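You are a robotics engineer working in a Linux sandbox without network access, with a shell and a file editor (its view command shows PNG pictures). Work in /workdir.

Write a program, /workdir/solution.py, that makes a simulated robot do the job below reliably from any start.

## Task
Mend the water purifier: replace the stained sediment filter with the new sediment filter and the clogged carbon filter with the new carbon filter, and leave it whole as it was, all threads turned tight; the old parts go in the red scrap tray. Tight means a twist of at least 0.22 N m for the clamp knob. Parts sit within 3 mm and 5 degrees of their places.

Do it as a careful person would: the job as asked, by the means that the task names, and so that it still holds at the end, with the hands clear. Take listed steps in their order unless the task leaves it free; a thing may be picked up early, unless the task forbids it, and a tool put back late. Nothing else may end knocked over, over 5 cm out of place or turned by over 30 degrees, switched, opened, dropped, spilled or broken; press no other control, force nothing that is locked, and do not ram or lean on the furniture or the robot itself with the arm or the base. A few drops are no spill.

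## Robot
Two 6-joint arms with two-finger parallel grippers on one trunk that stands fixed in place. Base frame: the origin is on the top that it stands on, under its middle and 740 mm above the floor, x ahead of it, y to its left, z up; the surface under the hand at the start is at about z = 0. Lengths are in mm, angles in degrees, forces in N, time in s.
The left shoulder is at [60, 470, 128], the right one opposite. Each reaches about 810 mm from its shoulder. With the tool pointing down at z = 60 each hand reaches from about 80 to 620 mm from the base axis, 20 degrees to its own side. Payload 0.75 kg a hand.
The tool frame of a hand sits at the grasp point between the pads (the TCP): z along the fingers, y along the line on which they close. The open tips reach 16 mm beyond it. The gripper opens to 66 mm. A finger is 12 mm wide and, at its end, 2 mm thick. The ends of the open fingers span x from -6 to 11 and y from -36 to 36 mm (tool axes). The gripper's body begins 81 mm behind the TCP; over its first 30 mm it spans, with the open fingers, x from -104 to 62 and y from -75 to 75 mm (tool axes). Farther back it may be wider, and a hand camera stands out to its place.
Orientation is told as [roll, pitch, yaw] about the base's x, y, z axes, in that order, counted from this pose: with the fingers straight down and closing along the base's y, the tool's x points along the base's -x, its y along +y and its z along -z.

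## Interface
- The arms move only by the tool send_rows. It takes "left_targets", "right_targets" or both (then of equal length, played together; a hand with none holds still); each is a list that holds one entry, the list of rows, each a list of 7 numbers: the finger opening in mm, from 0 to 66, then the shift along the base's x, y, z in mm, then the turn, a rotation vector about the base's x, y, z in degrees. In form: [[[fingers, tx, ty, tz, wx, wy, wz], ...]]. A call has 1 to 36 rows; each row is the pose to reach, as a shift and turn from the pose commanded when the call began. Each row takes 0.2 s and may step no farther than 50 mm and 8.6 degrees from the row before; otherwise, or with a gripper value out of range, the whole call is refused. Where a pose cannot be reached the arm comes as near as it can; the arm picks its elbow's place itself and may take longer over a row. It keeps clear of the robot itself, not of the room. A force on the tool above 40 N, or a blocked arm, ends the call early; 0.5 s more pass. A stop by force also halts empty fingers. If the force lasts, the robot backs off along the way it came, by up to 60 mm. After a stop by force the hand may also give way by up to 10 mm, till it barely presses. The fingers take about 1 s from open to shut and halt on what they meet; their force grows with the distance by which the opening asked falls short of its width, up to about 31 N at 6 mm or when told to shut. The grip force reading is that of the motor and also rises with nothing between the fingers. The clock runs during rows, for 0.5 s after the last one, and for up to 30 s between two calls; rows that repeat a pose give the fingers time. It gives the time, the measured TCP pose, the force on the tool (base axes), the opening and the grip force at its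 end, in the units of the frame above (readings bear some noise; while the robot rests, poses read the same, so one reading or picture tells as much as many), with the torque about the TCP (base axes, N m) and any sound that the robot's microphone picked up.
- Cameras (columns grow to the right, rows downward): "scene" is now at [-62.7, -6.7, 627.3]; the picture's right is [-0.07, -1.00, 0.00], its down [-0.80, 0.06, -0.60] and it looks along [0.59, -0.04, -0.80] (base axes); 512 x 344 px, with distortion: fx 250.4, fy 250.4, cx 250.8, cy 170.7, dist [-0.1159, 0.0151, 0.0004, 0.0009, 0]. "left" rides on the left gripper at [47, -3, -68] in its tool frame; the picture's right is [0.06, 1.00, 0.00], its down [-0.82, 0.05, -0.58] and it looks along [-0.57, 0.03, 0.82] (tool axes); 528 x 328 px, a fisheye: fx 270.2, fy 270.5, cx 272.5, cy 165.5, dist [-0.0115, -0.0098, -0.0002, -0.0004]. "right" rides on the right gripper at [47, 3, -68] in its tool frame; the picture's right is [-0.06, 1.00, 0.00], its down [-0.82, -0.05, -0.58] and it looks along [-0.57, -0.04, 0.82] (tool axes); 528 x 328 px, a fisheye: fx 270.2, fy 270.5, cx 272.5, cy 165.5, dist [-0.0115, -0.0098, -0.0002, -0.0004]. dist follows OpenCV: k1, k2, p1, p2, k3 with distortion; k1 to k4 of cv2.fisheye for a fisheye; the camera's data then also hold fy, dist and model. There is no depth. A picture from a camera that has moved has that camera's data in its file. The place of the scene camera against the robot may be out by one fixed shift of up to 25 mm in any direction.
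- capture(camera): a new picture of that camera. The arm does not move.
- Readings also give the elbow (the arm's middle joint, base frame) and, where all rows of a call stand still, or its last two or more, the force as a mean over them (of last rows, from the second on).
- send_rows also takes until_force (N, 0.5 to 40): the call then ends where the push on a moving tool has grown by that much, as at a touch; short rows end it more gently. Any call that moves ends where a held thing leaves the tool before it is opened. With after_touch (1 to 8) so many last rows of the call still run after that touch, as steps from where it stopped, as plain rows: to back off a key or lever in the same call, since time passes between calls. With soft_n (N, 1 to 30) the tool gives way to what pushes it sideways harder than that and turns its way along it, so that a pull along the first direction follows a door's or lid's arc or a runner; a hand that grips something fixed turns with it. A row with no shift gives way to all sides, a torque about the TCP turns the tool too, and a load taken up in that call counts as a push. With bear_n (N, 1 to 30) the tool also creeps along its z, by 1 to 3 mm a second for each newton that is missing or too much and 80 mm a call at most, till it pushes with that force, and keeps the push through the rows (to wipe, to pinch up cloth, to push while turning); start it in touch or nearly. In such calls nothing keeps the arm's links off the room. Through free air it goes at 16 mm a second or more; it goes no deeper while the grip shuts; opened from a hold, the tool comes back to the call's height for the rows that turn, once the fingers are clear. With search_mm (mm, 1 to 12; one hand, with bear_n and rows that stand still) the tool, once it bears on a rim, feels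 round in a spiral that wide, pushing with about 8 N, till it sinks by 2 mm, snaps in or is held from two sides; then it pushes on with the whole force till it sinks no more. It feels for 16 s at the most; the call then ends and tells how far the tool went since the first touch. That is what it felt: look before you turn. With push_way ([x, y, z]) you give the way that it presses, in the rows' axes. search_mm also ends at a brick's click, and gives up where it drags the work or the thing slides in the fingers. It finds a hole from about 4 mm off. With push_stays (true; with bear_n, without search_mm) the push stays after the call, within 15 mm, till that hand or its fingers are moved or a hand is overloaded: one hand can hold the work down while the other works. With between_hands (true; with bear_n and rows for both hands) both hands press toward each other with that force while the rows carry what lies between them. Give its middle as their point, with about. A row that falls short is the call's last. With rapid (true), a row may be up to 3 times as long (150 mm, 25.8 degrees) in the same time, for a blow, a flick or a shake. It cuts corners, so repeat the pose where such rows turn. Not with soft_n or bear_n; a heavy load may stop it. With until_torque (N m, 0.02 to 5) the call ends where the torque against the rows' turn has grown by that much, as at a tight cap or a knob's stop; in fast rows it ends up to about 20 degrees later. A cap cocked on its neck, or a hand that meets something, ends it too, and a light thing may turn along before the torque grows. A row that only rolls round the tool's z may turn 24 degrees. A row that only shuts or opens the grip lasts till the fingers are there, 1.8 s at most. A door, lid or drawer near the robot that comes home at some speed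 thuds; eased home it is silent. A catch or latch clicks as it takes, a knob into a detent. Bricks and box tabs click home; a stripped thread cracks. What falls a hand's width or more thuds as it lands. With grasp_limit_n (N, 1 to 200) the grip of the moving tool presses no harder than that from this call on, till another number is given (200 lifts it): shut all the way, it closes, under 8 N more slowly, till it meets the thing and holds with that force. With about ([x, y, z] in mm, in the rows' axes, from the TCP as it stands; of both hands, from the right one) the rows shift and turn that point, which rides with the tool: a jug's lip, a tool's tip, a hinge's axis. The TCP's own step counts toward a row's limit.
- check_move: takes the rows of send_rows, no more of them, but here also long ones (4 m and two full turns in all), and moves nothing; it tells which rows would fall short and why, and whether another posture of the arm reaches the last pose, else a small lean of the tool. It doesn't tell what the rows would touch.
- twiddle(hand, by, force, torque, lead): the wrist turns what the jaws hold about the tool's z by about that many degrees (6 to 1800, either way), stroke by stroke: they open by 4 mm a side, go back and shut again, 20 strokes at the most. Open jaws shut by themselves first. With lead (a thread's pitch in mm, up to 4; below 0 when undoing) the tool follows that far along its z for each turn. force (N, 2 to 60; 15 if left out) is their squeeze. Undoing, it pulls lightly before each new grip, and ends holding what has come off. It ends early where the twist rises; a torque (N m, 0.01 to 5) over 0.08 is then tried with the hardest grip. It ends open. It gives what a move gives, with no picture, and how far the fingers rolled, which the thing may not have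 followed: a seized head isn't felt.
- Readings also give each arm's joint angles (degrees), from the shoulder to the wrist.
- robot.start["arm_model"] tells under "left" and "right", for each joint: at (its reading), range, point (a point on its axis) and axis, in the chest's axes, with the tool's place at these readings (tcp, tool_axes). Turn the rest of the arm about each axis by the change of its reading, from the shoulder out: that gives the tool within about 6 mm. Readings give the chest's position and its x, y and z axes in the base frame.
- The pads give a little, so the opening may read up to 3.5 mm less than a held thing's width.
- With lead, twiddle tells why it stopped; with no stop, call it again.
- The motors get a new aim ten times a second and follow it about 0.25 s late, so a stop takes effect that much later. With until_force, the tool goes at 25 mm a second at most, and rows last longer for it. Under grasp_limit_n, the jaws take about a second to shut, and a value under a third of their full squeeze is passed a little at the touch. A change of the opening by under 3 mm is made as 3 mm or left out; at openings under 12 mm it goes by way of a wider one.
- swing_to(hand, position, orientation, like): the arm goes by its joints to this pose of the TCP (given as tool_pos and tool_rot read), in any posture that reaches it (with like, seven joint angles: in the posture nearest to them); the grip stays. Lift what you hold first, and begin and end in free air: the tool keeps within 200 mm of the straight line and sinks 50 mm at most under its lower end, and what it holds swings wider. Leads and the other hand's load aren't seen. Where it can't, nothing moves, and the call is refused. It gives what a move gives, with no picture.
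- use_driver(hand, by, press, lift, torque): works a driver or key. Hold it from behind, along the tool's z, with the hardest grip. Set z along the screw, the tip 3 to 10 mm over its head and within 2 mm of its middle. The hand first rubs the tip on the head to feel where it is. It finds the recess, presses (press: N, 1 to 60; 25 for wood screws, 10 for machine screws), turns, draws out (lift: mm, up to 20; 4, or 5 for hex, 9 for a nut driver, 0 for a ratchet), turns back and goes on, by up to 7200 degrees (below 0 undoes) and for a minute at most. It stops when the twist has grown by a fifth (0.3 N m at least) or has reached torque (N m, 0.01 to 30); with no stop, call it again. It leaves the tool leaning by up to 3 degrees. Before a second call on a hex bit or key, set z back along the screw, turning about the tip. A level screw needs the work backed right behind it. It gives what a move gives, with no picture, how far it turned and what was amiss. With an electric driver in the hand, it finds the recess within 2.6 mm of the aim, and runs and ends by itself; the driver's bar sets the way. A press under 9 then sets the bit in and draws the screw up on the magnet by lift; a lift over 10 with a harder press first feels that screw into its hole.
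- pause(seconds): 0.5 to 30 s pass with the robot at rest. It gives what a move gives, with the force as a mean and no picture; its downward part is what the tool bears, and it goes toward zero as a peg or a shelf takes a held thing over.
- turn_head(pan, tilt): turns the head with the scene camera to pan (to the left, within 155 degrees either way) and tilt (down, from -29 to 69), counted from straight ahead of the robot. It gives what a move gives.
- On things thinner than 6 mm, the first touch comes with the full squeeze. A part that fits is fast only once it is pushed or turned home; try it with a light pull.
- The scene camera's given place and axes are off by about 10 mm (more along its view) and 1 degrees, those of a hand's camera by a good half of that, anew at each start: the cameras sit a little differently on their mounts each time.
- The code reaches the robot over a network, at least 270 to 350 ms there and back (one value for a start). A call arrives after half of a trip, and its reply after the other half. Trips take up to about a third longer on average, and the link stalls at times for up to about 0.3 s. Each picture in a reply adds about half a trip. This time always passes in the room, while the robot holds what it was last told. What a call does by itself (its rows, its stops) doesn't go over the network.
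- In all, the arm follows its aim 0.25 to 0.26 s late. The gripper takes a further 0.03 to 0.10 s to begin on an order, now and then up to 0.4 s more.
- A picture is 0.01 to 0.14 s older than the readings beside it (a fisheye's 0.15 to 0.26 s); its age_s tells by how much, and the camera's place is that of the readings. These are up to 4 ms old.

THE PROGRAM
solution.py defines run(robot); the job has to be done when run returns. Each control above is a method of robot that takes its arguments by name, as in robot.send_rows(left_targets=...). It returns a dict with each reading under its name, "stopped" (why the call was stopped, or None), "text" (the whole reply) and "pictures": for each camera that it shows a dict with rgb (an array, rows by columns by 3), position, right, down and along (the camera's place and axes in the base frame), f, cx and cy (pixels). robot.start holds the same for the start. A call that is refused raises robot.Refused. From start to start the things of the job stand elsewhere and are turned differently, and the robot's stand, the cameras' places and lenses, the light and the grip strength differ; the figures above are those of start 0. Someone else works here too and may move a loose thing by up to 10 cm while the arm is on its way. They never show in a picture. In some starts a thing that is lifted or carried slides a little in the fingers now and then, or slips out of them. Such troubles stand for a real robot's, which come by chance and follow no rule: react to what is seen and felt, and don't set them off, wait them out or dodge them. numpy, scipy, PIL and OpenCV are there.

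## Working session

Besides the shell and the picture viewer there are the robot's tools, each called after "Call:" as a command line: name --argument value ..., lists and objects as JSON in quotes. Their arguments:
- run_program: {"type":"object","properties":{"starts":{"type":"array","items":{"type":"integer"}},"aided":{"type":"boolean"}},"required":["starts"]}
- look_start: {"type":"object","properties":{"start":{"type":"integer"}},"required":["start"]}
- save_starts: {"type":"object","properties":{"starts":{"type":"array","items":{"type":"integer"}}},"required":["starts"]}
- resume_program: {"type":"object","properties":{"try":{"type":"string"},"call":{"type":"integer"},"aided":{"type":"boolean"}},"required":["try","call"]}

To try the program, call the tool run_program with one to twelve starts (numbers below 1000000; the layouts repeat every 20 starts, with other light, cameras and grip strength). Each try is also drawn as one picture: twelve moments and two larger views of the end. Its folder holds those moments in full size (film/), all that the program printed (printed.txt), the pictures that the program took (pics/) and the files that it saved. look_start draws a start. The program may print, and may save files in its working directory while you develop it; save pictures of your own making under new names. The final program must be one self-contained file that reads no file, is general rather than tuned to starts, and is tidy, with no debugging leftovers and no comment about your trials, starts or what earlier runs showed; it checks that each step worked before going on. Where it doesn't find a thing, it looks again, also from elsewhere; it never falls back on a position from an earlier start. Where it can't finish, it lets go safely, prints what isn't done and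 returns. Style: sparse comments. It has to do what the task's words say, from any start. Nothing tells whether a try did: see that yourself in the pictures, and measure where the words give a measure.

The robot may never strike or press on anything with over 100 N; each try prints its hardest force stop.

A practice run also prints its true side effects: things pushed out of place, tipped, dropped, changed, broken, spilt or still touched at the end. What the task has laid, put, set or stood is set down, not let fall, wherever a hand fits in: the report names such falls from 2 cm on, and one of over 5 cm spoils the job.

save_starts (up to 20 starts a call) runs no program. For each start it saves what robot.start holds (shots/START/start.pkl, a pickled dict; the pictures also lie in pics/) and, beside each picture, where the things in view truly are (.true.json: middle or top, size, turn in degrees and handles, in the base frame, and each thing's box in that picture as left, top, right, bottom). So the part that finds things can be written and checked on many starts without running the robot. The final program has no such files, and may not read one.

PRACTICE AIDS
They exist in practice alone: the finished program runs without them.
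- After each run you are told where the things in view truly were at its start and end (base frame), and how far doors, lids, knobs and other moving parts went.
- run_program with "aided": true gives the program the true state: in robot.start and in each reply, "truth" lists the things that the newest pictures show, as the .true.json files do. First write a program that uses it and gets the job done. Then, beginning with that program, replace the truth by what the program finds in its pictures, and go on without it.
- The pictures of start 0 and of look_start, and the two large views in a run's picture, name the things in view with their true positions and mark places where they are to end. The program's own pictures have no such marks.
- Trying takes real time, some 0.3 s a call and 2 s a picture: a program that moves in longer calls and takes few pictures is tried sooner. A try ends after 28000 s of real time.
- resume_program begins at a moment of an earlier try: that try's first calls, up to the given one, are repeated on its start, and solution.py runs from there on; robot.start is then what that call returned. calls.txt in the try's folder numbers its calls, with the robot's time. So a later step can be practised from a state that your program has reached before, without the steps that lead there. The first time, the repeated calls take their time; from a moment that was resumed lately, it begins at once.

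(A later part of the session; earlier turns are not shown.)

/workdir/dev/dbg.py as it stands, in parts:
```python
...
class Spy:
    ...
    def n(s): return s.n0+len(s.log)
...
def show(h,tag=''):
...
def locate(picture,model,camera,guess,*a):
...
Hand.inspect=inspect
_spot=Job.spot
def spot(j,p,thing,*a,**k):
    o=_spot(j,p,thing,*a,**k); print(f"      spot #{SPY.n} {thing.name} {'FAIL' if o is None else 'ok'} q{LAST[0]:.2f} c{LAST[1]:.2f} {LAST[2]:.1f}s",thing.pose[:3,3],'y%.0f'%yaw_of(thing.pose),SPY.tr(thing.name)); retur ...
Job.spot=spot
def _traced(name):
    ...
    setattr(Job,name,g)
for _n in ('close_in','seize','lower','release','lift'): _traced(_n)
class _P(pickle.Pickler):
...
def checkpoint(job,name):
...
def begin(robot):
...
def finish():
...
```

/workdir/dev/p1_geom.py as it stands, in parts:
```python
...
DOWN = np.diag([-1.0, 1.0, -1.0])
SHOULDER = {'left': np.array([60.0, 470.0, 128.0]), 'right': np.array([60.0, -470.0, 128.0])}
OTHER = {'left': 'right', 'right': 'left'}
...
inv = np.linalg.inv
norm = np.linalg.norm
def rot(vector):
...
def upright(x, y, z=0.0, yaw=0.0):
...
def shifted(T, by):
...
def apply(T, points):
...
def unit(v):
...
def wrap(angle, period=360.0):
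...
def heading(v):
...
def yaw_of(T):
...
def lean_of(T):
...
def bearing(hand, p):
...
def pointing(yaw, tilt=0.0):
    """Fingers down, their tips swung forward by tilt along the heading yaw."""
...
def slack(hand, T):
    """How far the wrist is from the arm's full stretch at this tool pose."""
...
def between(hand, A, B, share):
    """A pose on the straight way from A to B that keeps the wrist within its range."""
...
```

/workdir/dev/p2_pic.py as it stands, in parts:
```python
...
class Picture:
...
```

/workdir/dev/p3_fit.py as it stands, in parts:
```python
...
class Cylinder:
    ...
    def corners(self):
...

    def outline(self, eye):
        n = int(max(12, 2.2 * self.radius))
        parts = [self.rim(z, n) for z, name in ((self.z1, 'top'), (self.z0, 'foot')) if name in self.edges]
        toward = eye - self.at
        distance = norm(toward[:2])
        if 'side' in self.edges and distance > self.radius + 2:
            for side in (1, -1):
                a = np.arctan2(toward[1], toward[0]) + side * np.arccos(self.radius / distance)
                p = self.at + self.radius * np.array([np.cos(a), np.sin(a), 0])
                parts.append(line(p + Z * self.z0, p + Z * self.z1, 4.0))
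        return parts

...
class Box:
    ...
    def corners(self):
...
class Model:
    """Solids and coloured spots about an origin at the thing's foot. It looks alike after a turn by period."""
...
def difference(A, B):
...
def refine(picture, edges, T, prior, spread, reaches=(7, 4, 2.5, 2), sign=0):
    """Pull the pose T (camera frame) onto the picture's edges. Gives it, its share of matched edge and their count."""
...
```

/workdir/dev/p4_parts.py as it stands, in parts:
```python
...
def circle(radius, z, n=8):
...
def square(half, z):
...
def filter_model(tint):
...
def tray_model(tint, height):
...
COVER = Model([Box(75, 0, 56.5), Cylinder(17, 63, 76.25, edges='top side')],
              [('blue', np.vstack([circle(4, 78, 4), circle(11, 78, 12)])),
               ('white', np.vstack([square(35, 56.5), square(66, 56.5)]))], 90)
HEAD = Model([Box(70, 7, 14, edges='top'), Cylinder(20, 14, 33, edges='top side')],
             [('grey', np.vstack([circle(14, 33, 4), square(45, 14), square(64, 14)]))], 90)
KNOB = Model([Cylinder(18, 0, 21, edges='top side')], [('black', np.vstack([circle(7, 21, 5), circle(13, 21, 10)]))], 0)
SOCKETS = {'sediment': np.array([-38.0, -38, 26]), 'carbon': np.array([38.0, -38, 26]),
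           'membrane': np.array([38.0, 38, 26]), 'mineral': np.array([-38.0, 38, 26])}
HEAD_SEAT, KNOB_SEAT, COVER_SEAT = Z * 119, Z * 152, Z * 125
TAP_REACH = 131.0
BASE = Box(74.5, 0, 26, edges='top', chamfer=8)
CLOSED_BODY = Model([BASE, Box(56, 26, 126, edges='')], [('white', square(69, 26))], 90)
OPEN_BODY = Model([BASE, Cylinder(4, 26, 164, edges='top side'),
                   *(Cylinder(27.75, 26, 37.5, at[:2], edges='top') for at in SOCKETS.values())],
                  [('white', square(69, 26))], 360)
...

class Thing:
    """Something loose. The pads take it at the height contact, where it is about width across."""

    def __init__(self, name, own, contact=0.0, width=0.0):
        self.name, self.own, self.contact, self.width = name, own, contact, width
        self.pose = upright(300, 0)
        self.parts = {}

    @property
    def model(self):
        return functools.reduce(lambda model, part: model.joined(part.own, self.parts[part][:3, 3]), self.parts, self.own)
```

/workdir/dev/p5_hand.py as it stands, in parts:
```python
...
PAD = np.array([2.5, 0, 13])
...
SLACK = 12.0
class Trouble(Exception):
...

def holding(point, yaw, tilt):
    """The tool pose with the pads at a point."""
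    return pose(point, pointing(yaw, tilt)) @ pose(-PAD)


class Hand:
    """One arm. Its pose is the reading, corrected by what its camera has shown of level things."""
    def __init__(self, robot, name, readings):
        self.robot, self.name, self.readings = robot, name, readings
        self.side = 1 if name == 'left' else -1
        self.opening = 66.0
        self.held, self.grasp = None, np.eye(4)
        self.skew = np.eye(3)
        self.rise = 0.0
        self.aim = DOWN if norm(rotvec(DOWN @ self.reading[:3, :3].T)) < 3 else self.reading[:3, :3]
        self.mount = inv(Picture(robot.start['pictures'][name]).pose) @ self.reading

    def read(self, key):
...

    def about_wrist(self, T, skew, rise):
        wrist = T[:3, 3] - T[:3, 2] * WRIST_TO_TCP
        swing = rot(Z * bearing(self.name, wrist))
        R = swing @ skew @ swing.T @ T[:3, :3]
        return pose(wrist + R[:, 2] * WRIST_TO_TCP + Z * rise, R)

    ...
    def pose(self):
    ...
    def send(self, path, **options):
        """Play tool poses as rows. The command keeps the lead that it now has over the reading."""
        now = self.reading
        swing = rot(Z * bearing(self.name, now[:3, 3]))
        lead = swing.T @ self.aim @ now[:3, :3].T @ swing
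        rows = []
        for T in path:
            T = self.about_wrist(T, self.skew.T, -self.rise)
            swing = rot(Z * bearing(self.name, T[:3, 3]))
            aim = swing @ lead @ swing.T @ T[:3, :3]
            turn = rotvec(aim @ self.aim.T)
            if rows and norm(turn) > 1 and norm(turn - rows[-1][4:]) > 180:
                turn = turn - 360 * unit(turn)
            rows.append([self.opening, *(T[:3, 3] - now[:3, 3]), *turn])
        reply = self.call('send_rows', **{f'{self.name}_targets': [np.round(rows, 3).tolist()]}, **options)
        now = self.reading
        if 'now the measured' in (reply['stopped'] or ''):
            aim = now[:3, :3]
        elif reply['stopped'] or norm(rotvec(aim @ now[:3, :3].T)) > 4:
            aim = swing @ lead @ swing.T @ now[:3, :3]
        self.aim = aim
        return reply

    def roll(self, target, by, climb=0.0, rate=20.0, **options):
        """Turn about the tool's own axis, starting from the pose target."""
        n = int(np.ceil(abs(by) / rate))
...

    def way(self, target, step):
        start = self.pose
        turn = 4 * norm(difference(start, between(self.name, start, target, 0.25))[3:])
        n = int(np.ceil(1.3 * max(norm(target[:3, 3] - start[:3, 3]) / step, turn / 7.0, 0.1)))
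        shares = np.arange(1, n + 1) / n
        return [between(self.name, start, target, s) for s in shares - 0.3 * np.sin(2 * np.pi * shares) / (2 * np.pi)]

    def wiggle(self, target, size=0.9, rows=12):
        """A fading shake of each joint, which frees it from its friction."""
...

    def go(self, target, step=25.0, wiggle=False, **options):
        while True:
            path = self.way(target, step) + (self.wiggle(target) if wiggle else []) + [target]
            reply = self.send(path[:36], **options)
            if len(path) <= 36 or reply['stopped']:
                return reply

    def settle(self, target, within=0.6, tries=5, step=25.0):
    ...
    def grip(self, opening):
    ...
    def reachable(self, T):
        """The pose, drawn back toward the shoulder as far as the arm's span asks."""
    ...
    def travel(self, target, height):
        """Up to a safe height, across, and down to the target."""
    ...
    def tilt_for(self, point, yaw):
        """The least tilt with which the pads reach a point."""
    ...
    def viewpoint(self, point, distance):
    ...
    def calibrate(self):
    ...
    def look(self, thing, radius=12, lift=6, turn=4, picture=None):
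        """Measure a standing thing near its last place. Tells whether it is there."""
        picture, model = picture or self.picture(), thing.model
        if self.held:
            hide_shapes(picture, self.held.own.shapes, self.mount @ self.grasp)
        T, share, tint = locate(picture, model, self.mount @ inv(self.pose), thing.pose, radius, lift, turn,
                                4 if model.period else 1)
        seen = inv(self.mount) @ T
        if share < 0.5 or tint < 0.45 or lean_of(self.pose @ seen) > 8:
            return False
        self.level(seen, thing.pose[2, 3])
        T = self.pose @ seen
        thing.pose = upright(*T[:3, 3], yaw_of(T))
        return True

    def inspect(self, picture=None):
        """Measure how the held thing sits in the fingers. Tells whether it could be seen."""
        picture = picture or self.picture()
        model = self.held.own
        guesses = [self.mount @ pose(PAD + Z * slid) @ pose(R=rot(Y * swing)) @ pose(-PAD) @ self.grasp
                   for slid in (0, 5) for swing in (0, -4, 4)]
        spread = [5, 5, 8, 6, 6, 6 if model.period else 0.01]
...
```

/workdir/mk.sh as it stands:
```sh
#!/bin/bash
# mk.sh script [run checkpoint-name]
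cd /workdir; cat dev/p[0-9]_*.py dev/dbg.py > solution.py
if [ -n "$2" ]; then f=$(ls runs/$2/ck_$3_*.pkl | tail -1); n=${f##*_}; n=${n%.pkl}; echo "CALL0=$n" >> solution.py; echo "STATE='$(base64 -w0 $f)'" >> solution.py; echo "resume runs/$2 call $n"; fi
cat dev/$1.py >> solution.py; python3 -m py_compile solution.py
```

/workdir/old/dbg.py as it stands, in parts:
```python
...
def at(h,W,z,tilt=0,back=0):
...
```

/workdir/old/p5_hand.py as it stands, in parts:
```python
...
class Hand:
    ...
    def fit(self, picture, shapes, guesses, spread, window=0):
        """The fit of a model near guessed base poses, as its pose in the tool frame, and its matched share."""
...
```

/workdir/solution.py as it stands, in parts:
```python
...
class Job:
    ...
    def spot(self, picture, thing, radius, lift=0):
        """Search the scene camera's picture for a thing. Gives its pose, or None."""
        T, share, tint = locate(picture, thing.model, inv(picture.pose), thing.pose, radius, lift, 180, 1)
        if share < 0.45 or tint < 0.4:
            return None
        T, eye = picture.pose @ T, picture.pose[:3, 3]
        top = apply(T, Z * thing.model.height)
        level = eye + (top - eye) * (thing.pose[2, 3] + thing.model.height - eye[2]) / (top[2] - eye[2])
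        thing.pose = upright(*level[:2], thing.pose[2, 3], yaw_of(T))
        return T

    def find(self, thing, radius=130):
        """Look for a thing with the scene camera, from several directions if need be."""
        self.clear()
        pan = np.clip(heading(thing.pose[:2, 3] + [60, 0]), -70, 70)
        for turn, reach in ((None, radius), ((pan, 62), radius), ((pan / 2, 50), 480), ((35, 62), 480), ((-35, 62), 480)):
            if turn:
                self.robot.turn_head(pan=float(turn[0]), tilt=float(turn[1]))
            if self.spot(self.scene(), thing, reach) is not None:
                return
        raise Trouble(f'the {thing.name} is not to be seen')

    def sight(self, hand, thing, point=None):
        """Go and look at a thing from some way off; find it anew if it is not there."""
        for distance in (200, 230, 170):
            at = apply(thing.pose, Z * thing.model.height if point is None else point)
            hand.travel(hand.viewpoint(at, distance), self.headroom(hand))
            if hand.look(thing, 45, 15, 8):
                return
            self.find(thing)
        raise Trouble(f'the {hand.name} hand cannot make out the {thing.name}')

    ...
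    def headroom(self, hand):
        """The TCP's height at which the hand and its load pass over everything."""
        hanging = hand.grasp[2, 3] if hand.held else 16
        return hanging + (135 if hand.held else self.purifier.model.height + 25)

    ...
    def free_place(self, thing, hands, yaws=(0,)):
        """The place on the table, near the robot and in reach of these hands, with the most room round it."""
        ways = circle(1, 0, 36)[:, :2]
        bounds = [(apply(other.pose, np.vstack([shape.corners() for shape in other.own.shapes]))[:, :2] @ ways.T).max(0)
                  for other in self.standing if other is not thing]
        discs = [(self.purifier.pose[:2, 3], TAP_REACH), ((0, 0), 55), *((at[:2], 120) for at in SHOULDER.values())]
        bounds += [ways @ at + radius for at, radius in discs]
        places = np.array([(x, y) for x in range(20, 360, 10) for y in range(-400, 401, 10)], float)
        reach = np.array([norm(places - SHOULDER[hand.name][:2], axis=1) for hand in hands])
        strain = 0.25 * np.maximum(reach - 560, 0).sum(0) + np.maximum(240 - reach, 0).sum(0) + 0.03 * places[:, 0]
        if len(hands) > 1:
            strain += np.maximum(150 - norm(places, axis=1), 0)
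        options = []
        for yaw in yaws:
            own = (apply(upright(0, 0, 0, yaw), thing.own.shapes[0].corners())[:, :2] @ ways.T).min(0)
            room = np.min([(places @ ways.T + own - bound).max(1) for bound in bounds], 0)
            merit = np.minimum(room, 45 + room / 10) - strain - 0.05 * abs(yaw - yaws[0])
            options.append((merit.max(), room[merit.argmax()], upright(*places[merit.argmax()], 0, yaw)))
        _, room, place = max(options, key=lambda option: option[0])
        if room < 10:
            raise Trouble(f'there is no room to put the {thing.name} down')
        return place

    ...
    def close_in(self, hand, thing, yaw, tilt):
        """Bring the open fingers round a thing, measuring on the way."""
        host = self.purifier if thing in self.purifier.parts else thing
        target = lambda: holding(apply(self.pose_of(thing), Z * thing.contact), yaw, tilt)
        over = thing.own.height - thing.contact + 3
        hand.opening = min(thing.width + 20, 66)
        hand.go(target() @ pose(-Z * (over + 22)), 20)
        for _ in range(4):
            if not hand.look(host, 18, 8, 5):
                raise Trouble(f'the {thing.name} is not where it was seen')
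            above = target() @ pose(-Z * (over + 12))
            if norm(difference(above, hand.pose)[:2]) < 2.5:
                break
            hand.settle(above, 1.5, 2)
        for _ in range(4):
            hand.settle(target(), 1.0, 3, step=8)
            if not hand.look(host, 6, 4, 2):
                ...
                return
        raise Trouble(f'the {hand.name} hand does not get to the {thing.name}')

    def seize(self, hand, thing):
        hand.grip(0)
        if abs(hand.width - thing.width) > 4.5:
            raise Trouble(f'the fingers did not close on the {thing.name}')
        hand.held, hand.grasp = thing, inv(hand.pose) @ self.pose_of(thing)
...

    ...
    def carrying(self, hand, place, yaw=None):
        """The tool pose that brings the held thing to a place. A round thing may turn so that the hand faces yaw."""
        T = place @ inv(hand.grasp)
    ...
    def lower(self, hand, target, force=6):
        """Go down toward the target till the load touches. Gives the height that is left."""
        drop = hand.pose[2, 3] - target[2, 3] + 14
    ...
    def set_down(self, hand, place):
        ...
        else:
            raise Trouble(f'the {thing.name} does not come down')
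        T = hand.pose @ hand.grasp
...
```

View /workdir/v/m.png

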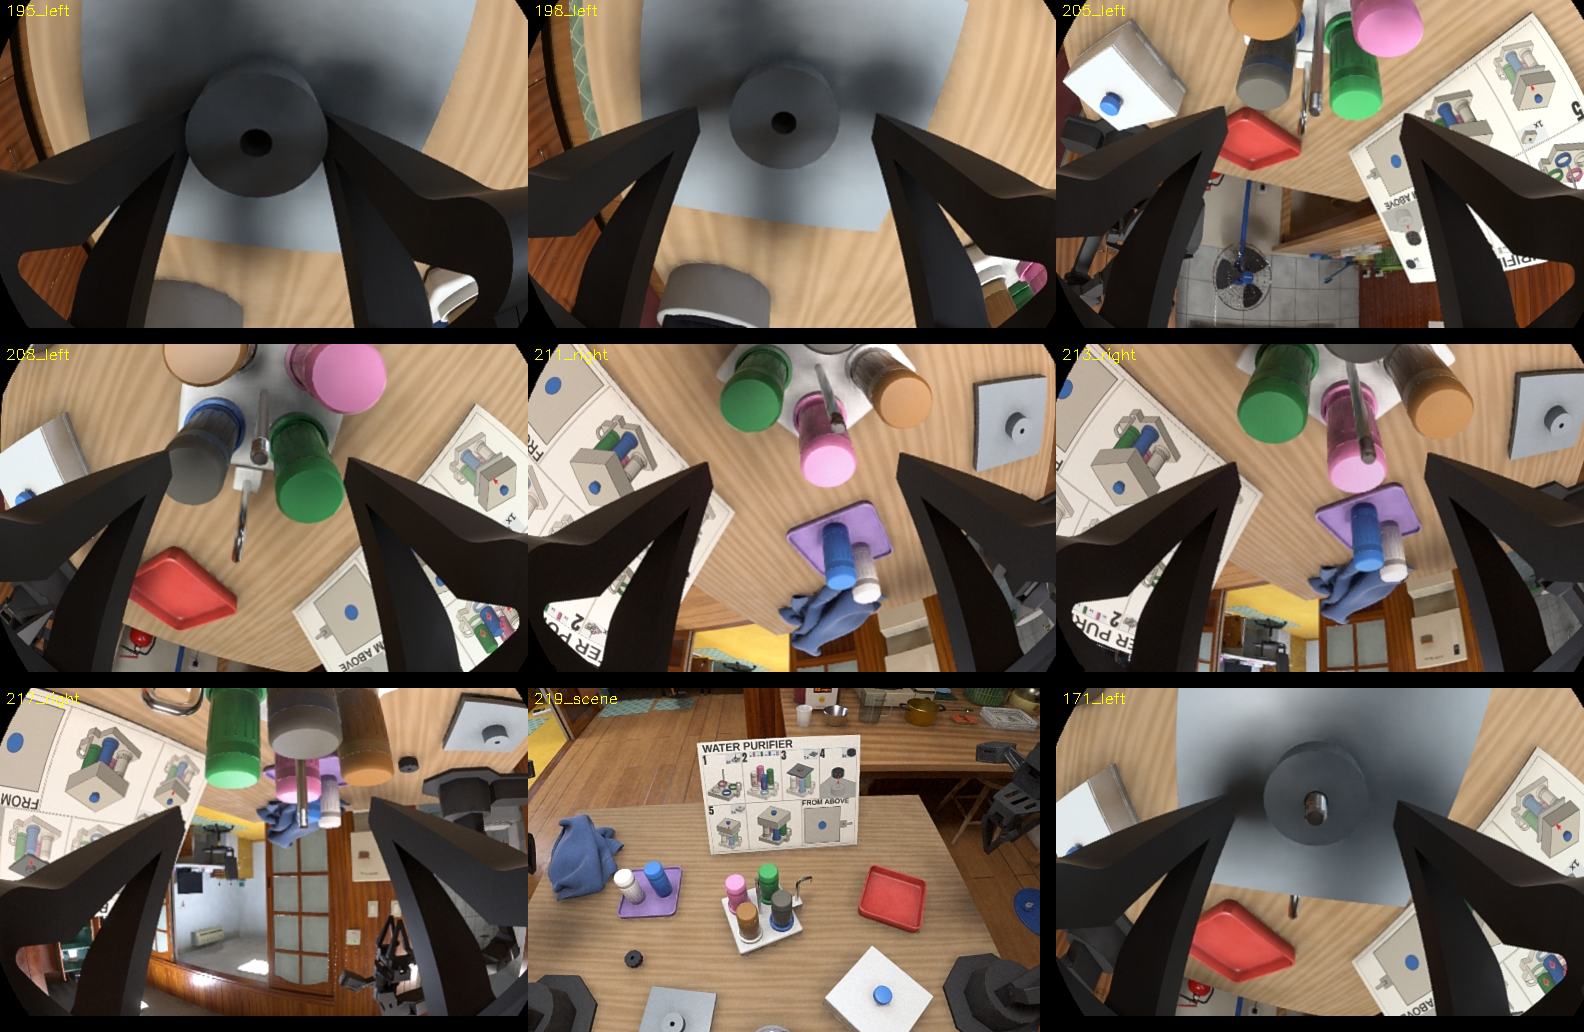

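```bash
cd /workdir && python3 - <<'E'
import json,glob
for s in range(20):
    T={}
    for f in glob.glob(f'shots/{s}/pics/*.true.json'):
        d=json.load(open(f)); d=d if isinstance(d,list) else d.get('things',d)
        for t in d: T[t['name']]=t
    known=('purifier cover','water purifier','filter','clamp')
    print(s,'P',[int(v) for v in T['purifier cover']['centre'][:2]],int(T['water purifier']['yaw']),'|',' | '.join(f"{n[:12]} {[int(v) for v in t.get('centre',t.get('top'))[:2]]}"+(f"{[int(v) for v in t['size']]}" if 'tray' not in n and ('leaf' not in n or s==0) else '') for n,t in T.items() if not any(k in n for k in known)))
print({n:t.get('size') for n,t in T.items()})
E
```

```text
Traceback (most recent call last):
  File "<stdin>", line 8, in <module>
  File "<stdin>", line 8, in <genexpr>
KeyError: 'size'
```

```bash
cd /workdir && head -c 900 shots/0/pics/000_scene.true.json; python3 - <<'E'
import json,glob
for s in range(20):
    T={}
    for f in glob.glob(f'shots/{s}/pics/*.true.json'):
        d=json.load(open(f)); d=d if isinstance(d,list) else d.get('things',d)
        for t in d: T[t['name']]=t
    known=('purifier cover','water purifier','filter','clamp')
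    print(s,'P',[int(v) for v in T['purifier cover']['centre'][:2]],int(T['water purifier']['yaw']),'|',' | '.join(f"{n[-10:]} {[int(v) for v in t.get('centre',t.get('top'))[:2]]}" for n,t in T.items() if not any(k in n for k in known)))
E
```

```text
{"time_s": 0.0, "things": [{"name": "water purifier", "centre": [245.0, -114.0, 83.0], "size": [207.0, 152.0, 166.0], "yaw": -132.0, "tilt": 0, "foot_top_z": [0.0, 166.0], "box": [240, 199, 326, 244]}, {"name": "new sediment filter", "centre": [299.0, 289.0, 54.0], "size": [44.0, 44.0, 100.0], "yaw": -87.0, "tilt": 0, "foot_top_z": [4.0, 104.0], "box": [124, 182, 152, 213]}, {"name": "new carbon filter", "centre": [302.0, 217.0, 54.0], "size": [44.0, 44.0, 100.0], "yaw": -87.0, "tilt": 0, "foot_top_z": [4.0, 104.0], "box": [151, 180, 177, 210]}, {"name": "membrane filter", "centre": [267.0, -147.0, 76.0], "size": [44.0, 44.0, 100.0], "yaw": -132.0, "tilt": 0, "foot_top_z": [26.0, 126.0]}, {"name": "mineral filter", "centre": [318.0, -91.0, 76.0], "size": [44.0, 44.0, 100.0], "yaw": -132.0, "tilt": 0, "foot_top_z": [26.0, 126.0]}, {"name": "purifier cover", "centre": [264.0, -94.0, 164.0]0 P [264, -94] -132 | scrap [302, -334] | scrap tray [302, -334] | lue shorts [461, 478] | pares tray [300, 253] | er leaflet [549, -86]
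1 P [241, -6] -49 | scrap [324, -295] | scrap tray [324, -295] | pares tray [346, 303] | er leaflet [545, -5]
2 P [229, -72] -39 | scrap [284, -423] | lue shorts [461, 428] | scrap tray [284, -423] | er leaflet [562, -103] | pares tray [330, 185]
3 P [356, 23] -137 | scrap [364, -238] | pares tray [373, 291] | scrap tray [364, -238] | er leaflet [600, 92]
4 P [285, 84] -82 | scrap [226, -266] | pares tray [283, 296] | scrap tray [226, -266] | lue shorts [411, 528] | er leaflet [504, -56]
5 P [383, 22] -130 | scrap [407, -240] | pares tray [363, 288] | scrap tray [407, -240] | er leaflet [616, 23]
6 P [268, 1] -125 | scrap [330, -288] | scrap tray [330, -288] | pares tray [391, 291] | er leaflet [612, 96]
7 P [267, -41] -55 | scrap [375, -345] | lue shorts [511, 478] | scrap tray [375, -345] | pares tray [379, 253] | er leaflet [589, -97]
8 P [211, 17] -42 | scrap [462, -217] | pares tray [359, 292] | scrap tray [462, -217] | er leaflet [609, 93]
9 P [303, -10] -120 | scrap [428, -292] | pares tray [360, 287] | scrap tray [428, -292] | er leaflet [611, 97]
10 P [229, -16] -168 | scrap [373, -307] | pares tray [315, 252] | er leaflet [539, 31] | scrap tray [373, -307]
11 P [280, -51] -83 | scrap [388, -345] | scrap tray [388, -345] | lue shorts [511, 528] | pares tray [386, 296] | er leaflet [607, -37]
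12 P [214, -25] -75 | scrap [370, -280] | scrap tray [370, -280] | pares tray [358, 285] | er leaflet [592, -3]
13 P [216, 30] -134 | scrap [340, -267] | scrap tray [340, -267] | pares tray [386, 240] | er leaflet [615, -100]
14 P [295, 16] -70 | scrap [324, -313] | scrap tray [324, -313] | pares tray [382, 302] | er leaflet [603, -51]
15 P [341, 25] -116 | scrap [382, -377] | pares tray [386, 243] | er leaflet [597, -116] | scrap tray [382, -377]
16 P [349, 77] -100 | scrap [317, -307] | pares tray [340, 288] | er leaflet [569, -23] | scrap tray [317, -307]
17 P [301, -67] -90 | scrap [348, -320] | scrap tray [348, -320] | er leaflet [554, -107] | pares tray [337, 248]
18 P [333, 17] -78 | scrap [278, -268] | pares tray [320, 254] | scrap tray [278, -268] | er leaflet [568, 14]
19 P [331, -51] -86 | scrap [340, -333] | er leaflet [561, 42] | scrap tray [340, -333] | pares tray [338, 298]
```

```bash
cd /workdir && cp dev/p5_hand.py old/p5_hand_a.py && cp dev/p6_job.py old/p6_job_a.py && python3 - <<'E'
import re
def sub(f,a,b,n=1):
    s=open(f).read(); assert s.count(a)>=1,(f,a); open(f,'w').write(s.replace(a,b,n))
f='dev/p3_fit.py'
sub(f,'''    def outline(self, eye):
        n = int(max(12''','''    def gap(self, points):
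        return norm((points - self.at)[..., :2], axis=-1) - self.radius

    def outline(self, eye):
        n = int(max(12''')
sub(f,'''    def outline(self, eye):
        parts = []
''','''    def gap(self, points):
        return norm(np.maximum(np.abs((points - self.at)[..., :2]) - self.half, 0), axis=-1)

    def outline(self, eye):
        parts = []
''')
f='dev/p4_parts.py'
sub(f,'''TAP_REACH = 131.0
''','')
sub(f,'''CLOSED_BODY = Model([BASE, Box(56, 26, 126, edges='')], [('white', square(69, 26))], 90)
OPEN_BODY = Model([BASE, Cylinder(4, 26, 164, edges='top side'),
''','''TAP, TAP_ANYWHERE = Box((32, 14), 0, 125, (100, 0), '', False), Cylinder(131, 0, 125, (0, 0), '', False)
CLOSED_BODY = Model([BASE, TAP_ANYWHERE, Box(56, 26, 126, edges='')], [('white', square(69, 26))], 90)
OPEN_BODY = Model([BASE, TAP, Cylinder(4, 26, 164, edges='top side'),
''')
sub(f,'''

class Thing:''','''
ROBOT = [Cylinder(55, 0, 700), *(Cylinder(100, 0, 700, at[:2]) for at in SHOULDER.values())]


class Thing:''')
sub(f,'''        self.parts = {}
''','''        self.parts = {}
        self.views = {}
''')
f='dev/p5_hand.py'
sub(f,'''def holding(point''','''class Slipped(Trouble):
    pass


def hull(opening):
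    """Points on the outside of the fingers, the gripper's body and the camera, in the tool frame."""
    fingers = [(x, side * (opening / 2 + y), 16 - back) for back in range(0, 90, 14) for side in (1, -1)
               for x in (-3 - 0.36 * back, 10 + 0.18 * back) for y in (0, min(3 + back / 2, 42))]
    body = itertools.product(np.linspace(-104, 62, 7), np.linspace(-75, 75, 7), [-81])
    return np.array([*fingers, *body, *itertools.product((35, 66), (-20, 0, 20), [-60])])


def holding(point''')
sub(f,'''        self.aim = aim
        return reply
''','''        self.aim = aim
        if self.held and self.width < self.held.width - 12:
            raise Slipped(f'the {self.held.name} slipped out of the fingers')
        return reply
''')
sub(f,'''    def way(self, target, step):
        start = self.pose
        turn = 4 * norm(difference(start, between(self.name, start, target, 0.25))[3:])
        n = int(np.ceil(1.3 * max(norm(target[:3, 3] - start[:3, 3]) / step, turn / 7.0, 0.1)))
        shares = np.arange(1, n + 1) / n
        return [between(self.name, start, target, s) for s in shares - 0.3 * np.sin(2 * np.pi * shares) / (2 * np.pi)]
''','''    def way(self, stations, step):
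        """Rows through these poses, slower at both ends."""
        legs = list(zip([self.pose, *stations], stations))
        marks = np.cumsum([0] + [max(norm(B[:3, 3] - A[:3, 3]) / step,
                                     4 * norm(difference(A, between(self.name, A, B, 0.25))[3:]) / 7, 0.01) for A, B in legs])
        n = int(np.ceil(1.3 * marks[-1]))
        shares = np.arange(1, n + 1) / n
        places = np.interp(shares - 0.3 * np.sin(2 * np.pi * shares) / (2 * np.pi), marks / marks[-1], range(len(marks)))
        return [between(self.name, *legs[int(at)], at % 1) for at in np.minimum(places, len(legs) - 1e-6)]
''')
sub(f,'''    def go(self, target, step=25.0, wiggle=False, **options):
        while True:
            path = self.way(target, step) + (self.wiggle(target) if wiggle else []) + [target]
            reply = self.send(path[:36], **options)
            if len(path) <= 36 or reply['stopped']:
                return reply
''','''    def go(self, target, step=25.0, wiggle=False, via=(), **options):
        path = self.way([*via, target], step) + (self.wiggle(target) if wiggle else []) + [target]
        while True:
            reply = self.send(path[:36], **options)
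            if len(path) <= 36 or reply['stopped']:
                return reply
            path = path[36:]
            path = self.way(path[:1], step) + path[1:]
''')
sub(f,'''        thing.pose = upright(*T[:3, 3], yaw_of(T))
        return True
''','''        thing.pose = upright(*T[:3, 3], yaw_of(T))
        thing.views[self.name] = thing.pose, self.skew, self.rise
        return True

    def recall(self, thing):
        """Take up again what this hand last measured at a thing."""
        if self.name in thing.views:
            thing.pose, self.skew, self.rise = thing.views[self.name]
''')
sub(f,'''    def about_wrist(''','''    @property
    def outside(self):
        """Points on the hand and its load, in the tool frame."""
        load = [shape.corners() * [share, share, 1] for shape in self.held.own.shapes for share in (1, 0.6, 0.2)]
        return np.vstack([hull(self.width), apply(self.grasp, np.vstack(load))])

    def about_wrist(''')
E
cat > dev/p6_job.py <<'E'

# ---------------------------------------------------------------- the table

class Table:
    """What stands where, and how the hands move things about."""

    def __init__(self, robot):
        self.robot = robot
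        readings = dict(robot.start)
        self.hands = {name: Hand(robot, name, readings) for name in SHOULDER}
        self.purifier = Thing('purifier', CLOSED_BODY)
        self.standing = [self.purifier]
        self.scene_shift = np.zeros(3)

    # ------------------------------------------------------------ finding things

    def scene(self):
        picture = Picture(self.robot.capture(camera='scene')['pictures']['scene'])
        picture.pose = shifted(picture.pose, self.scene_shift)
        return picture

    def spot(self, picture, thing, radius, lift=0):
        """Search the scene camera's picture for a thing. Gives its pose, or None."""
        T, share, tint = locate(picture, thing.model, inv(picture.pose), thing.pose, radius, lift, 180, 1)
        if share < 0.45 or tint < 0.4:
            return None
        T, eye = picture.pose @ T, picture.pose[:3, 3]
        top = apply(T, Z * thing.model.height)
        level = eye + (top - eye) * (thing.pose[2, 3] + thing.model.height - eye[2]) / (top[2] - eye[2])
        turn = wrap(yaw_of(T) - yaw_of(thing.pose), thing.model.period or 1)
        thing.pose = upright(*level[:2], thing.pose[2, 3], yaw_of(thing.pose) + turn)
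        thing.views = {}
        return T

    def find(self, thing, radius=130):
        """Look for a thing with the scene camera, from several directions if need be."""
        self.clear()
        pan = np.clip(heading(thing.pose[:2, 3] + [60, 0]), -70, 70)
        for turn, reach in ((None, radius), ((pan, 62), radius), ((pan / 2, 50), 480), ((35, 62), 480), ((-35, 62), 480)):
            if turn:
                self.robot.turn_head(pan=float(turn[0]), tilt=float(turn[1]))
            if self.spot(self.scene(), thing, reach) is not None:
                return
        raise Trouble(f'the {thing.name} is not to be seen')

    def sight(self, hand, thing):
        """Go and look at a thing from some way off; find it anew if it is not there."""
        self.clear(hand)
        hand.recall(thing)
        for distance in (190, 230, 160):
            hand.travel(hand.viewpoint(apply(thing.pose, Z * thing.model.height), distance), self.headroom(hand))
            if hand.look(thing, 55, 15, 8):
                return
            self.find(thing)
        raise Trouble(f'the {hand.name} hand cannot make out the {thing.name}')

    # ------------------------------------------------------------ room

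    def headroom(self, hand):
        """The TCP's height at which the hand and its load pass over everything."""
        return (hand.grasp[2, 3] if hand.held else 16) + self.purifier.model.height + 25

    def clear(self, but=None):
        for hand in self.hands.values():
            rest = np.array([250, hand.side * 400, 300])
            if hand is not but and norm(hand.pose[:3, 3] - rest) > 40:
                tilt = np.degrees(np.arccos(-hand.pose[2, 2])) if hand.held else 0
                hand.travel(pose(rest, pointing(bearing(hand.name, rest), tilt)), self.headroom(hand))

    def gaps(self, points, but=None):
        """For each solid on the table, the points' level distances from it and the height of its top."""
        for thing in self.standing:
            shapes = [(thing.pose, shape) for shape in thing.own.shapes if thing is not but]
            shapes += [(thing.pose @ at, shape) for part, at in thing.parts.items() if part is not but for shape in part.own.shapes]
            for T, shape in shapes:
                yield np.maximum(shape.gap(apply(inv(T), points)), 0), T[2, 3] + shape.z1

    def approach(self, hand, thing, place, tilt=0, rise=30):
        """The best way for a hand to hold a thing at a place, as (merit, yaw, tilt)."""
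        point = apply(place, Z * thing.contact)
        options = []
        for turn in range(-75, 76, 15):
            yaw = bearing(hand.name, point) + turn
            lean = max(hand.tilt_for(point + Z * rise, yaw), tilt)
            points = apply(holding(point, yaw, lean), hull(thing.width + 20))
            room = min(np.hypot(gap, np.maximum(points[:, 2] - top, 0)).min() for gap, top in self.gaps(points, thing))
            room = min(room, ROBOT[0].gap(points).min())
            options.append((min(room, 20) - 0.08 * abs(turn) - 0.4 * lean, yaw, lean))
        return max(options)

    def best_hand(self, thing, place):
        return max(self.hands.values(), key=lambda hand: self.approach(hand, thing, place)[0])

    def free_place(self, thing, hands, yaws=(0,)):
        """The place on the table, near the robot and in reach of these hands, with the most room round it."""
        ways = circle(1, 0, 36)[:, :2]
        outlines = [apply(other.pose, np.vstack([shape.corners() for shape in other.own.shapes]))
                    for other in self.standing if other is not thing] + [shape.corners() for shape in ROBOT]
        bounds = [(outline[:, :2] @ ways.T).max(0) for outline in outlines]
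        places = np.array([(x, y) for x in range(20, 360, 10) for y in range(-400, 401, 10)], float)
        reach = np.array([norm(places - SHOULDER[hand.name][:2], axis=1) for hand in hands])
        strain = 0.25 * np.maximum(reach - 560, 0).sum(0) + np.maximum(240 - reach, 0).sum(0) + 0.03 * places[:, 0]
        if len(hands) > 1:
            strain += np.maximum(150 - norm(places, axis=1), 0)
        options = []
        for yaw in yaws:
            own = (apply(upright(0, 0, 0, yaw), thing.own.shapes[0].corners())[:, :2] @ ways.T).min(0)
            room = np.min([(places @ ways.T + own - bound).max(1) for bound in bounds], 0)
            wanted = 45 if thing.own.period else 60
            merit = np.minimum(room, wanted + room / 10) - strain - 0.05 * abs(yaw - yaws[0])
            options.append((merit.max(), room[merit.argmax()], upright(*places[merit.argmax()], 0, yaw)))
        _, room, place = max(options, key=lambda option: option[0])
        if room < 10:
            raise Trouble(f'there is no room to put the {thing.name} down')
        return place

    def carry(self, hand, target):
        """Take the load to a tool pose, low over the table but clear of all that stands on it."""
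        start, outside = hand.pose, hand.outside
        shares = np.linspace(0, 1, 31)
        straight = np.array([between(hand.name, start, target, s) for s in shares])
        aside = unit(np.cross(Z, (target - start)[:3, 3]))
        routes = []
        for bulge in range(-180, 181, 30):
            way = straight.copy()
            way[:, :3, 3] = (way[:, :3, 3] + np.outer(np.sin(np.pi * shares), aside * bulge)) * [1, 1, 0]
            points = outside @ way[:, :3, :3].transpose(0, 2, 1) + way[:, None, :3, 3]
            ground = np.max([top * (gap < 20) for gap, top in self.gaps(points)], 0)
            floor = (ground + 20 - points[..., 2]).max(1)
            floor[[0, -1]] = np.maximum(floor[[0, -1]], [start[2, 3], target[2, 3]])
            run = np.cumsum([0, *norm(np.diff(way[:, :3, 3], axis=0), axis=1)])
            way[:, 2, 3] = (floor - 1.3 * np.abs(run[:, None] - run)).max(1)
            trespass = np.maximum(35 - np.min([shape.gap(points).min(1) for shape in ROBOT], 0), 0)
            trespass += np.maximum(way[:, 0, 3] - max(start[0, 3], target[0, 3]) - 15, 0) + np.maximum(-way[:, 0, 3], 0)
            trespass += [max(SLACK / 2 - slack(hand.name, T), 0) / 4 for T in way]
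            routes.append((run[-1] * (100 + (way[:, 2, 3] + points[..., 2].min(1)).mean()) / 100 + 2 * trespass.sum(), way))
        way = min(routes, key=lambda route: route[0])[1]
        hand.go(target, 30, via=[hand.reachable(T) for T in way])

    # ------------------------------------------------------------ taking and putting

    def pose_of(self, thing):
        return self.purifier.pose @ self.purifier.parts[thing] if thing in self.purifier.parts else thing.pose

    def host(self, thing):
        return self.purifier if thing in self.purifier.parts else thing

    def close_in(self, hand, thing, yaw, tilt):
        """Bring the open fingers round a thing, measuring on the way."""
        target = lambda: holding(apply(self.pose_of(thing), Z * thing.contact), yaw, tilt)
        over = thing.own.height - thing.contact + 3
        hand.opening = min(thing.width + 20, 66)
        first = target() @ pose(-Z * (over + 25))
        hand.go(first, 20, via=[hand.reachable(shifted(first, Z * np.clip(hand.pose[2, 3] - first[2, 3], 0, 60)))])
        for _ in range(4):
            if not hand.look(self.host(thing), 18, 8, 5):
                raise Trouble(f'the {thing.name} is not where it was seen')
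            above = target() @ pose(-Z * (over + 12))
            if norm(difference(above, hand.pose)[:2]) < 2.5:
                break
            hand.settle(above, 1.5, 2)
        for _ in range(4):
            hand.settle(target(), 1.0, 3, step=8)
            if not hand.look(self.host(thing), 6, 4, 2):
                raise Trouble(f'the {thing.name} is not where it was seen')
            if (np.abs(difference(target(), hand.pose)[:3]) < [2, 2, 3]).all():
                return
        raise Trouble(f'the {hand.name} hand does not get to the {thing.name}')

    def seize(self, hand, thing):
        hand.grip(0)
        if abs(hand.width - thing.width) > 4.5:
            raise Trouble(f'the fingers did not close on the {thing.name}')
        thing.pose = self.pose_of(thing)
        hand.held, hand.grasp = thing, inv(hand.pose) @ thing.pose
        hand.grasp[1, 3] = 0
        self.purifier.parts.pop(thing, None)
        self.standing = [other for other in self.standing if other is not thing]

    def lift(self, hand, by):
        hand.go(shifted(hand.pose, Z * by), 7)

    def carrying(self, hand, place, yaw=None):
        """The tool pose that brings the held thing to a place. A round thing may turn so that the hand faces yaw."""
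        T = place @ inv(hand.grasp)
        if yaw is not None:
            T = place @ pose(R=rot(Z * (yaw - heading(T[:3, 1]) + 90))) @ inv(hand.grasp)
        return T

    def lower(self, hand, target, force=6):
        """Go down toward the target till the load touches. Gives the height that is left."""
        drop = hand.pose[2, 3] - target[2, 3] + 14
        start = hand.pose
        end = shifted(target, -Z * 14)
        hand.send([between(hand.name, start, end, s) for s in np.linspace(0, 1, min(int(drop / 3), 34) + 1)[1:]] + [end],
                  until_force=force)
        return hand.pose[2, 3] - target[2, 3]

    def release(self, hand):
        thing, hand.held = hand.held, None
        hand.grip(min(thing.width + 20, 66))
        hand.go(hand.pose @ pose(-Z * (thing.own.height - thing.contact + 25)), 8)

    def facing(self, hand, place):
        """The heading with which the hand has most room to hold its round load at a place."""
        if not hand.held.own.period:
            return self.approach(hand, hand.held, place, lean_of(hand.grasp @ pose(R=DOWN)))[1]

    def set_down(self, hand, place):
        thing, yaw = hand.held, self.facing(hand, place)
        self.carry(hand, shifted(self.carrying(hand, place, yaw), Z * 30))
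        hand.inspect()
        target = self.carrying(hand, place, yaw)
        hand.go(shifted(target, Z * 20), 8)
        for force in (6, 9, 12):
            if self.lower(hand, target, force) < 10:
                break
        else:
            raise Trouble(f'the {thing.name} does not come down')
        T = hand.pose @ hand.grasp
        hand.rise += place[2, 3] - T[2, 3]
        thing.pose, thing.views = upright(*T[:2, 3], place[2, 3], yaw_of(T)), {}
        self.standing.append(thing)
        self.release(hand)
        hand.look(thing)

    def park(self, hand, *others):
        part = hand.held
        natural = yaw_of(hand.pose @ hand.grasp) - bearing(hand.name, hand.pose[:3, 3]) - 90 * hand.side
        yaws = natural + np.array([0, -15, 15, -30, 30, -45, 45] if part.own.period else [0])
        self.set_down(hand, self.free_place(part, [hand, *others], yaws))

    def pick(self, hand, thing, rise, tilt=0, yaw=None):
        self.sight(hand, self.host(thing))
        if yaw is None:
            _, yaw, tilt = self.approach(hand, thing, self.pose_of(thing), tilt, rise)
        self.close_in(hand, thing, yaw, tilt)
        self.seize(hand, thing)
        self.lift(hand, rise)
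E
cat > dev/p7_steps.py <<'E'


# ---------------------------------------------------------------- the job

class Job(Table):
    def __init__(self, robot):
        super().__init__(robot)
        self.cover = Thing('cover', COVER, 68, 34)
        self.knob = Thing('clamp knob', KNOB, 8, 34)
        self.head = Thing('filter head', HEAD, 22, 40)
        self.old = {'sediment': Thing('stained sediment filter', filter_model('brown'), 78, 44),
                    'carbon': Thing('clogged carbon filter', filter_model('grey'), 78, 44)}
        self.new = {'sediment': Thing('new sediment filter', filter_model('white'), 78, 44),
                    'carbon': Thing('new carbon filter', filter_model('blue'), 78, 44)}
        self.scrap = Thing('scrap tray', tray_model('red', 30))
        self.spares = Thing('spares tray', tray_model('purple', 13))
        self.seats = {self.head: pose(HEAD_SEAT), self.knob: pose(KNOB_SEAT), self.cover: pose(COVER_SEAT)}
        self.purifier.parts = dict(self.seats)
        self.seats.update({filters[kind]: pose(SOCKETS[kind]) for filters in (self.old, self.new) for kind in filters})
        self.standing += [self.scrap, self.spares, *self.new.values()]

    def survey(self):
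        self.clear()
        for hand in self.hands.values():
            hand.calibrate()
        for thing in (self.purifier, self.scrap, self.spares):
            self.find(thing, 480)
        for thing in self.new.values():
            thing.pose = shifted(self.spares.pose, Z * 4)
            self.find(thing)
        self.near, self.far = sorted(self.hands.values(), key=lambda hand: norm(self.purifier.pose[:3, 3] - SHOULDER[hand.name]))

    def remove_cover(self):
        self.pick(self.far, self.cover, 62)
        self.park(self.far)

    def knob_height(self, hand):
        """The knob's lift off its seat, measured against the head."""
        picture, seat = hand.picture(), self.purifier.parts.pop(self.knob, None)
        if not hand.held:
            self.purifier.parts[self.knob] = seat
        hand.look(self.purifier, 6, 4, 2, picture)
        camera = hand.mount @ inv(hand.pose)
        guesses = [camera @ self.purifier.pose @ seat @ pose(Z * dz) for dz in (0, -2.5, 2.5)]
        T = max((refine(picture, KNOB.edges, G, G, [1, 1, 5, 0.1, 0.1, 0.01]) for G in guesses), key=lambda fit: fit[1])[0]
        return (inv(camera @ self.purifier.pose) @ T)[2, 3] - KNOB_SEAT[2]

    def at_knob(self, hand, spin):
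        """The tool pose round the knob, with the wrist rolled by spin."""
        point = apply(self.pose_of(self.knob), Z * self.knob.contact)
        yaw = bearing(hand.name, point)
        tilt = hand.tilt_for(point, yaw)
        return pose(point, pointing(yaw, tilt)) @ pose(-Z * PAD[2], rot(Z * spin))

    def wind(self, hand, spin):
        """Roll the open hand round the knob."""
        hand.roll(hand.pose, spin + hand.read('joint angles')[6])
        hand.settle(self.at_knob(hand, spin), 0.9, 3, step=6)

    def unscrew(self):
        hand = self.near
        self.sight(hand, self.purifier)
        point = apply(self.pose_of(self.knob), Z * self.knob.contact)
        yaw = bearing(hand.name, point)
        self.close_in(hand, self.knob, yaw, hand.tilt_for(point, yaw))
        for _ in range(8):
            self.wind(hand, 160)
            hand.grip(0)
            hand.roll(hand.pose, -320, 1.1)
            show(hand, 'turned')
            hand.grip(50)
            self.purifier.parts[self.knob] = shifted(self.purifier.parts[self.knob], Z * 1.1)
            hand.roll(hand.pose, 160)
            print('height', self.knob_height(hand))
        hand.settle(self.at_knob(hand, 0) @ pose(-X * PAD[0]), 0.9, 3, step=6)
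        self.seize(hand, self.knob)
        self.lift(hand, 30)
        self.park(hand)

    def remove_head(self):
        hand = self.near
        self.pick(hand, self.head, 66)
        self.purifier.own = OPEN_BODY
        self.purifier.parts = {old: self.seats[old] for old in self.old.values()}
        self.standing.append(Thing('', CLOSED_BODY))
        self.standing[-1].pose = self.purifier.pose
        self.park(hand)
        self.standing = [thing for thing in self.standing if thing.name]

    def orient(self):
        """Tell by the filters' colours which way round the open purifier stands."""
        hand, purifier = self.near, self.purifier
        hand.recall(purifier)
        hand.travel(hand.viewpoint(apply(purifier.pose, Z * 126), 200), self.headroom(hand))
        picture, camera = hand.picture(), hand.mount @ inv(hand.pose)
        turns = [pose(R=rot(Z * yaw)) for yaw in (0, 90, 180, 270)]
        fits = [locate(picture, purifier.model, camera, purifier.pose @ turn, 20, 8, 5, 4) for turn in turns]
        print([np.round(fit[1:], 2).tolist() for fit in fits])
        turn = turns[np.argmax([share + tint for _, share, tint in fits])]
        purifier.pose, purifier.views = purifier.pose @ turn, {}
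        for part in (self.head, self.cover):
            self.seats[part] = inv(turn) @ self.seats[part]
        if not hand.look(purifier, 20, 8, 5, picture):
            raise Trouble('the open purifier cannot be made out')

    def take_out(self, kind):
        old = self.old[kind]
        hand = self.best_hand(old, self.pose_of(old))
        self.pick(hand, old, 30)
        hand.go(shifted(hand.pose, self.purifier.pose[:3, :3] @ (SOCKETS[kind] * [0.8, 0.8, 0])), 15)
        return hand
E
python3 - <<'E'
def sub(f,a,b,n=1):
    s=open(f).read(); assert s.count(a)>=1,(f,a); open(f,'w').write(s.replace(a,b,n))
f='/workdir/dev/dbg.py'
sub(f,'_spot=Job.spot','_spot=Table.spot'); sub(f,'Job.spot=spot','Table.spot=spot')
sub(f,"('close_in','seize','lower','release','lift')","('close_in','seize','lower','release','lift','carry')")
E
cat > dev/e14.py <<'E'
def run(robot):
    job=begin(robot)
    try:
        job.survey(); checkpoint(job,'survey')
        job.remove_cover(); checkpoint(job,'cover')
        job.unscrew(); checkpoint(job,'knob')
        job.remove_head(); checkpoint(job,'head')
        job.orient(); checkpoint(job,'open')
        h=job.take_out('sediment'); h.inspect(); checkpoint(job,'out')
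        job.park(h,job.hands[OTHER[h.name]]); checkpoint(job,'relay')
    finally: finish()
E
./mk.sh e14
```

```text
(no output)
```

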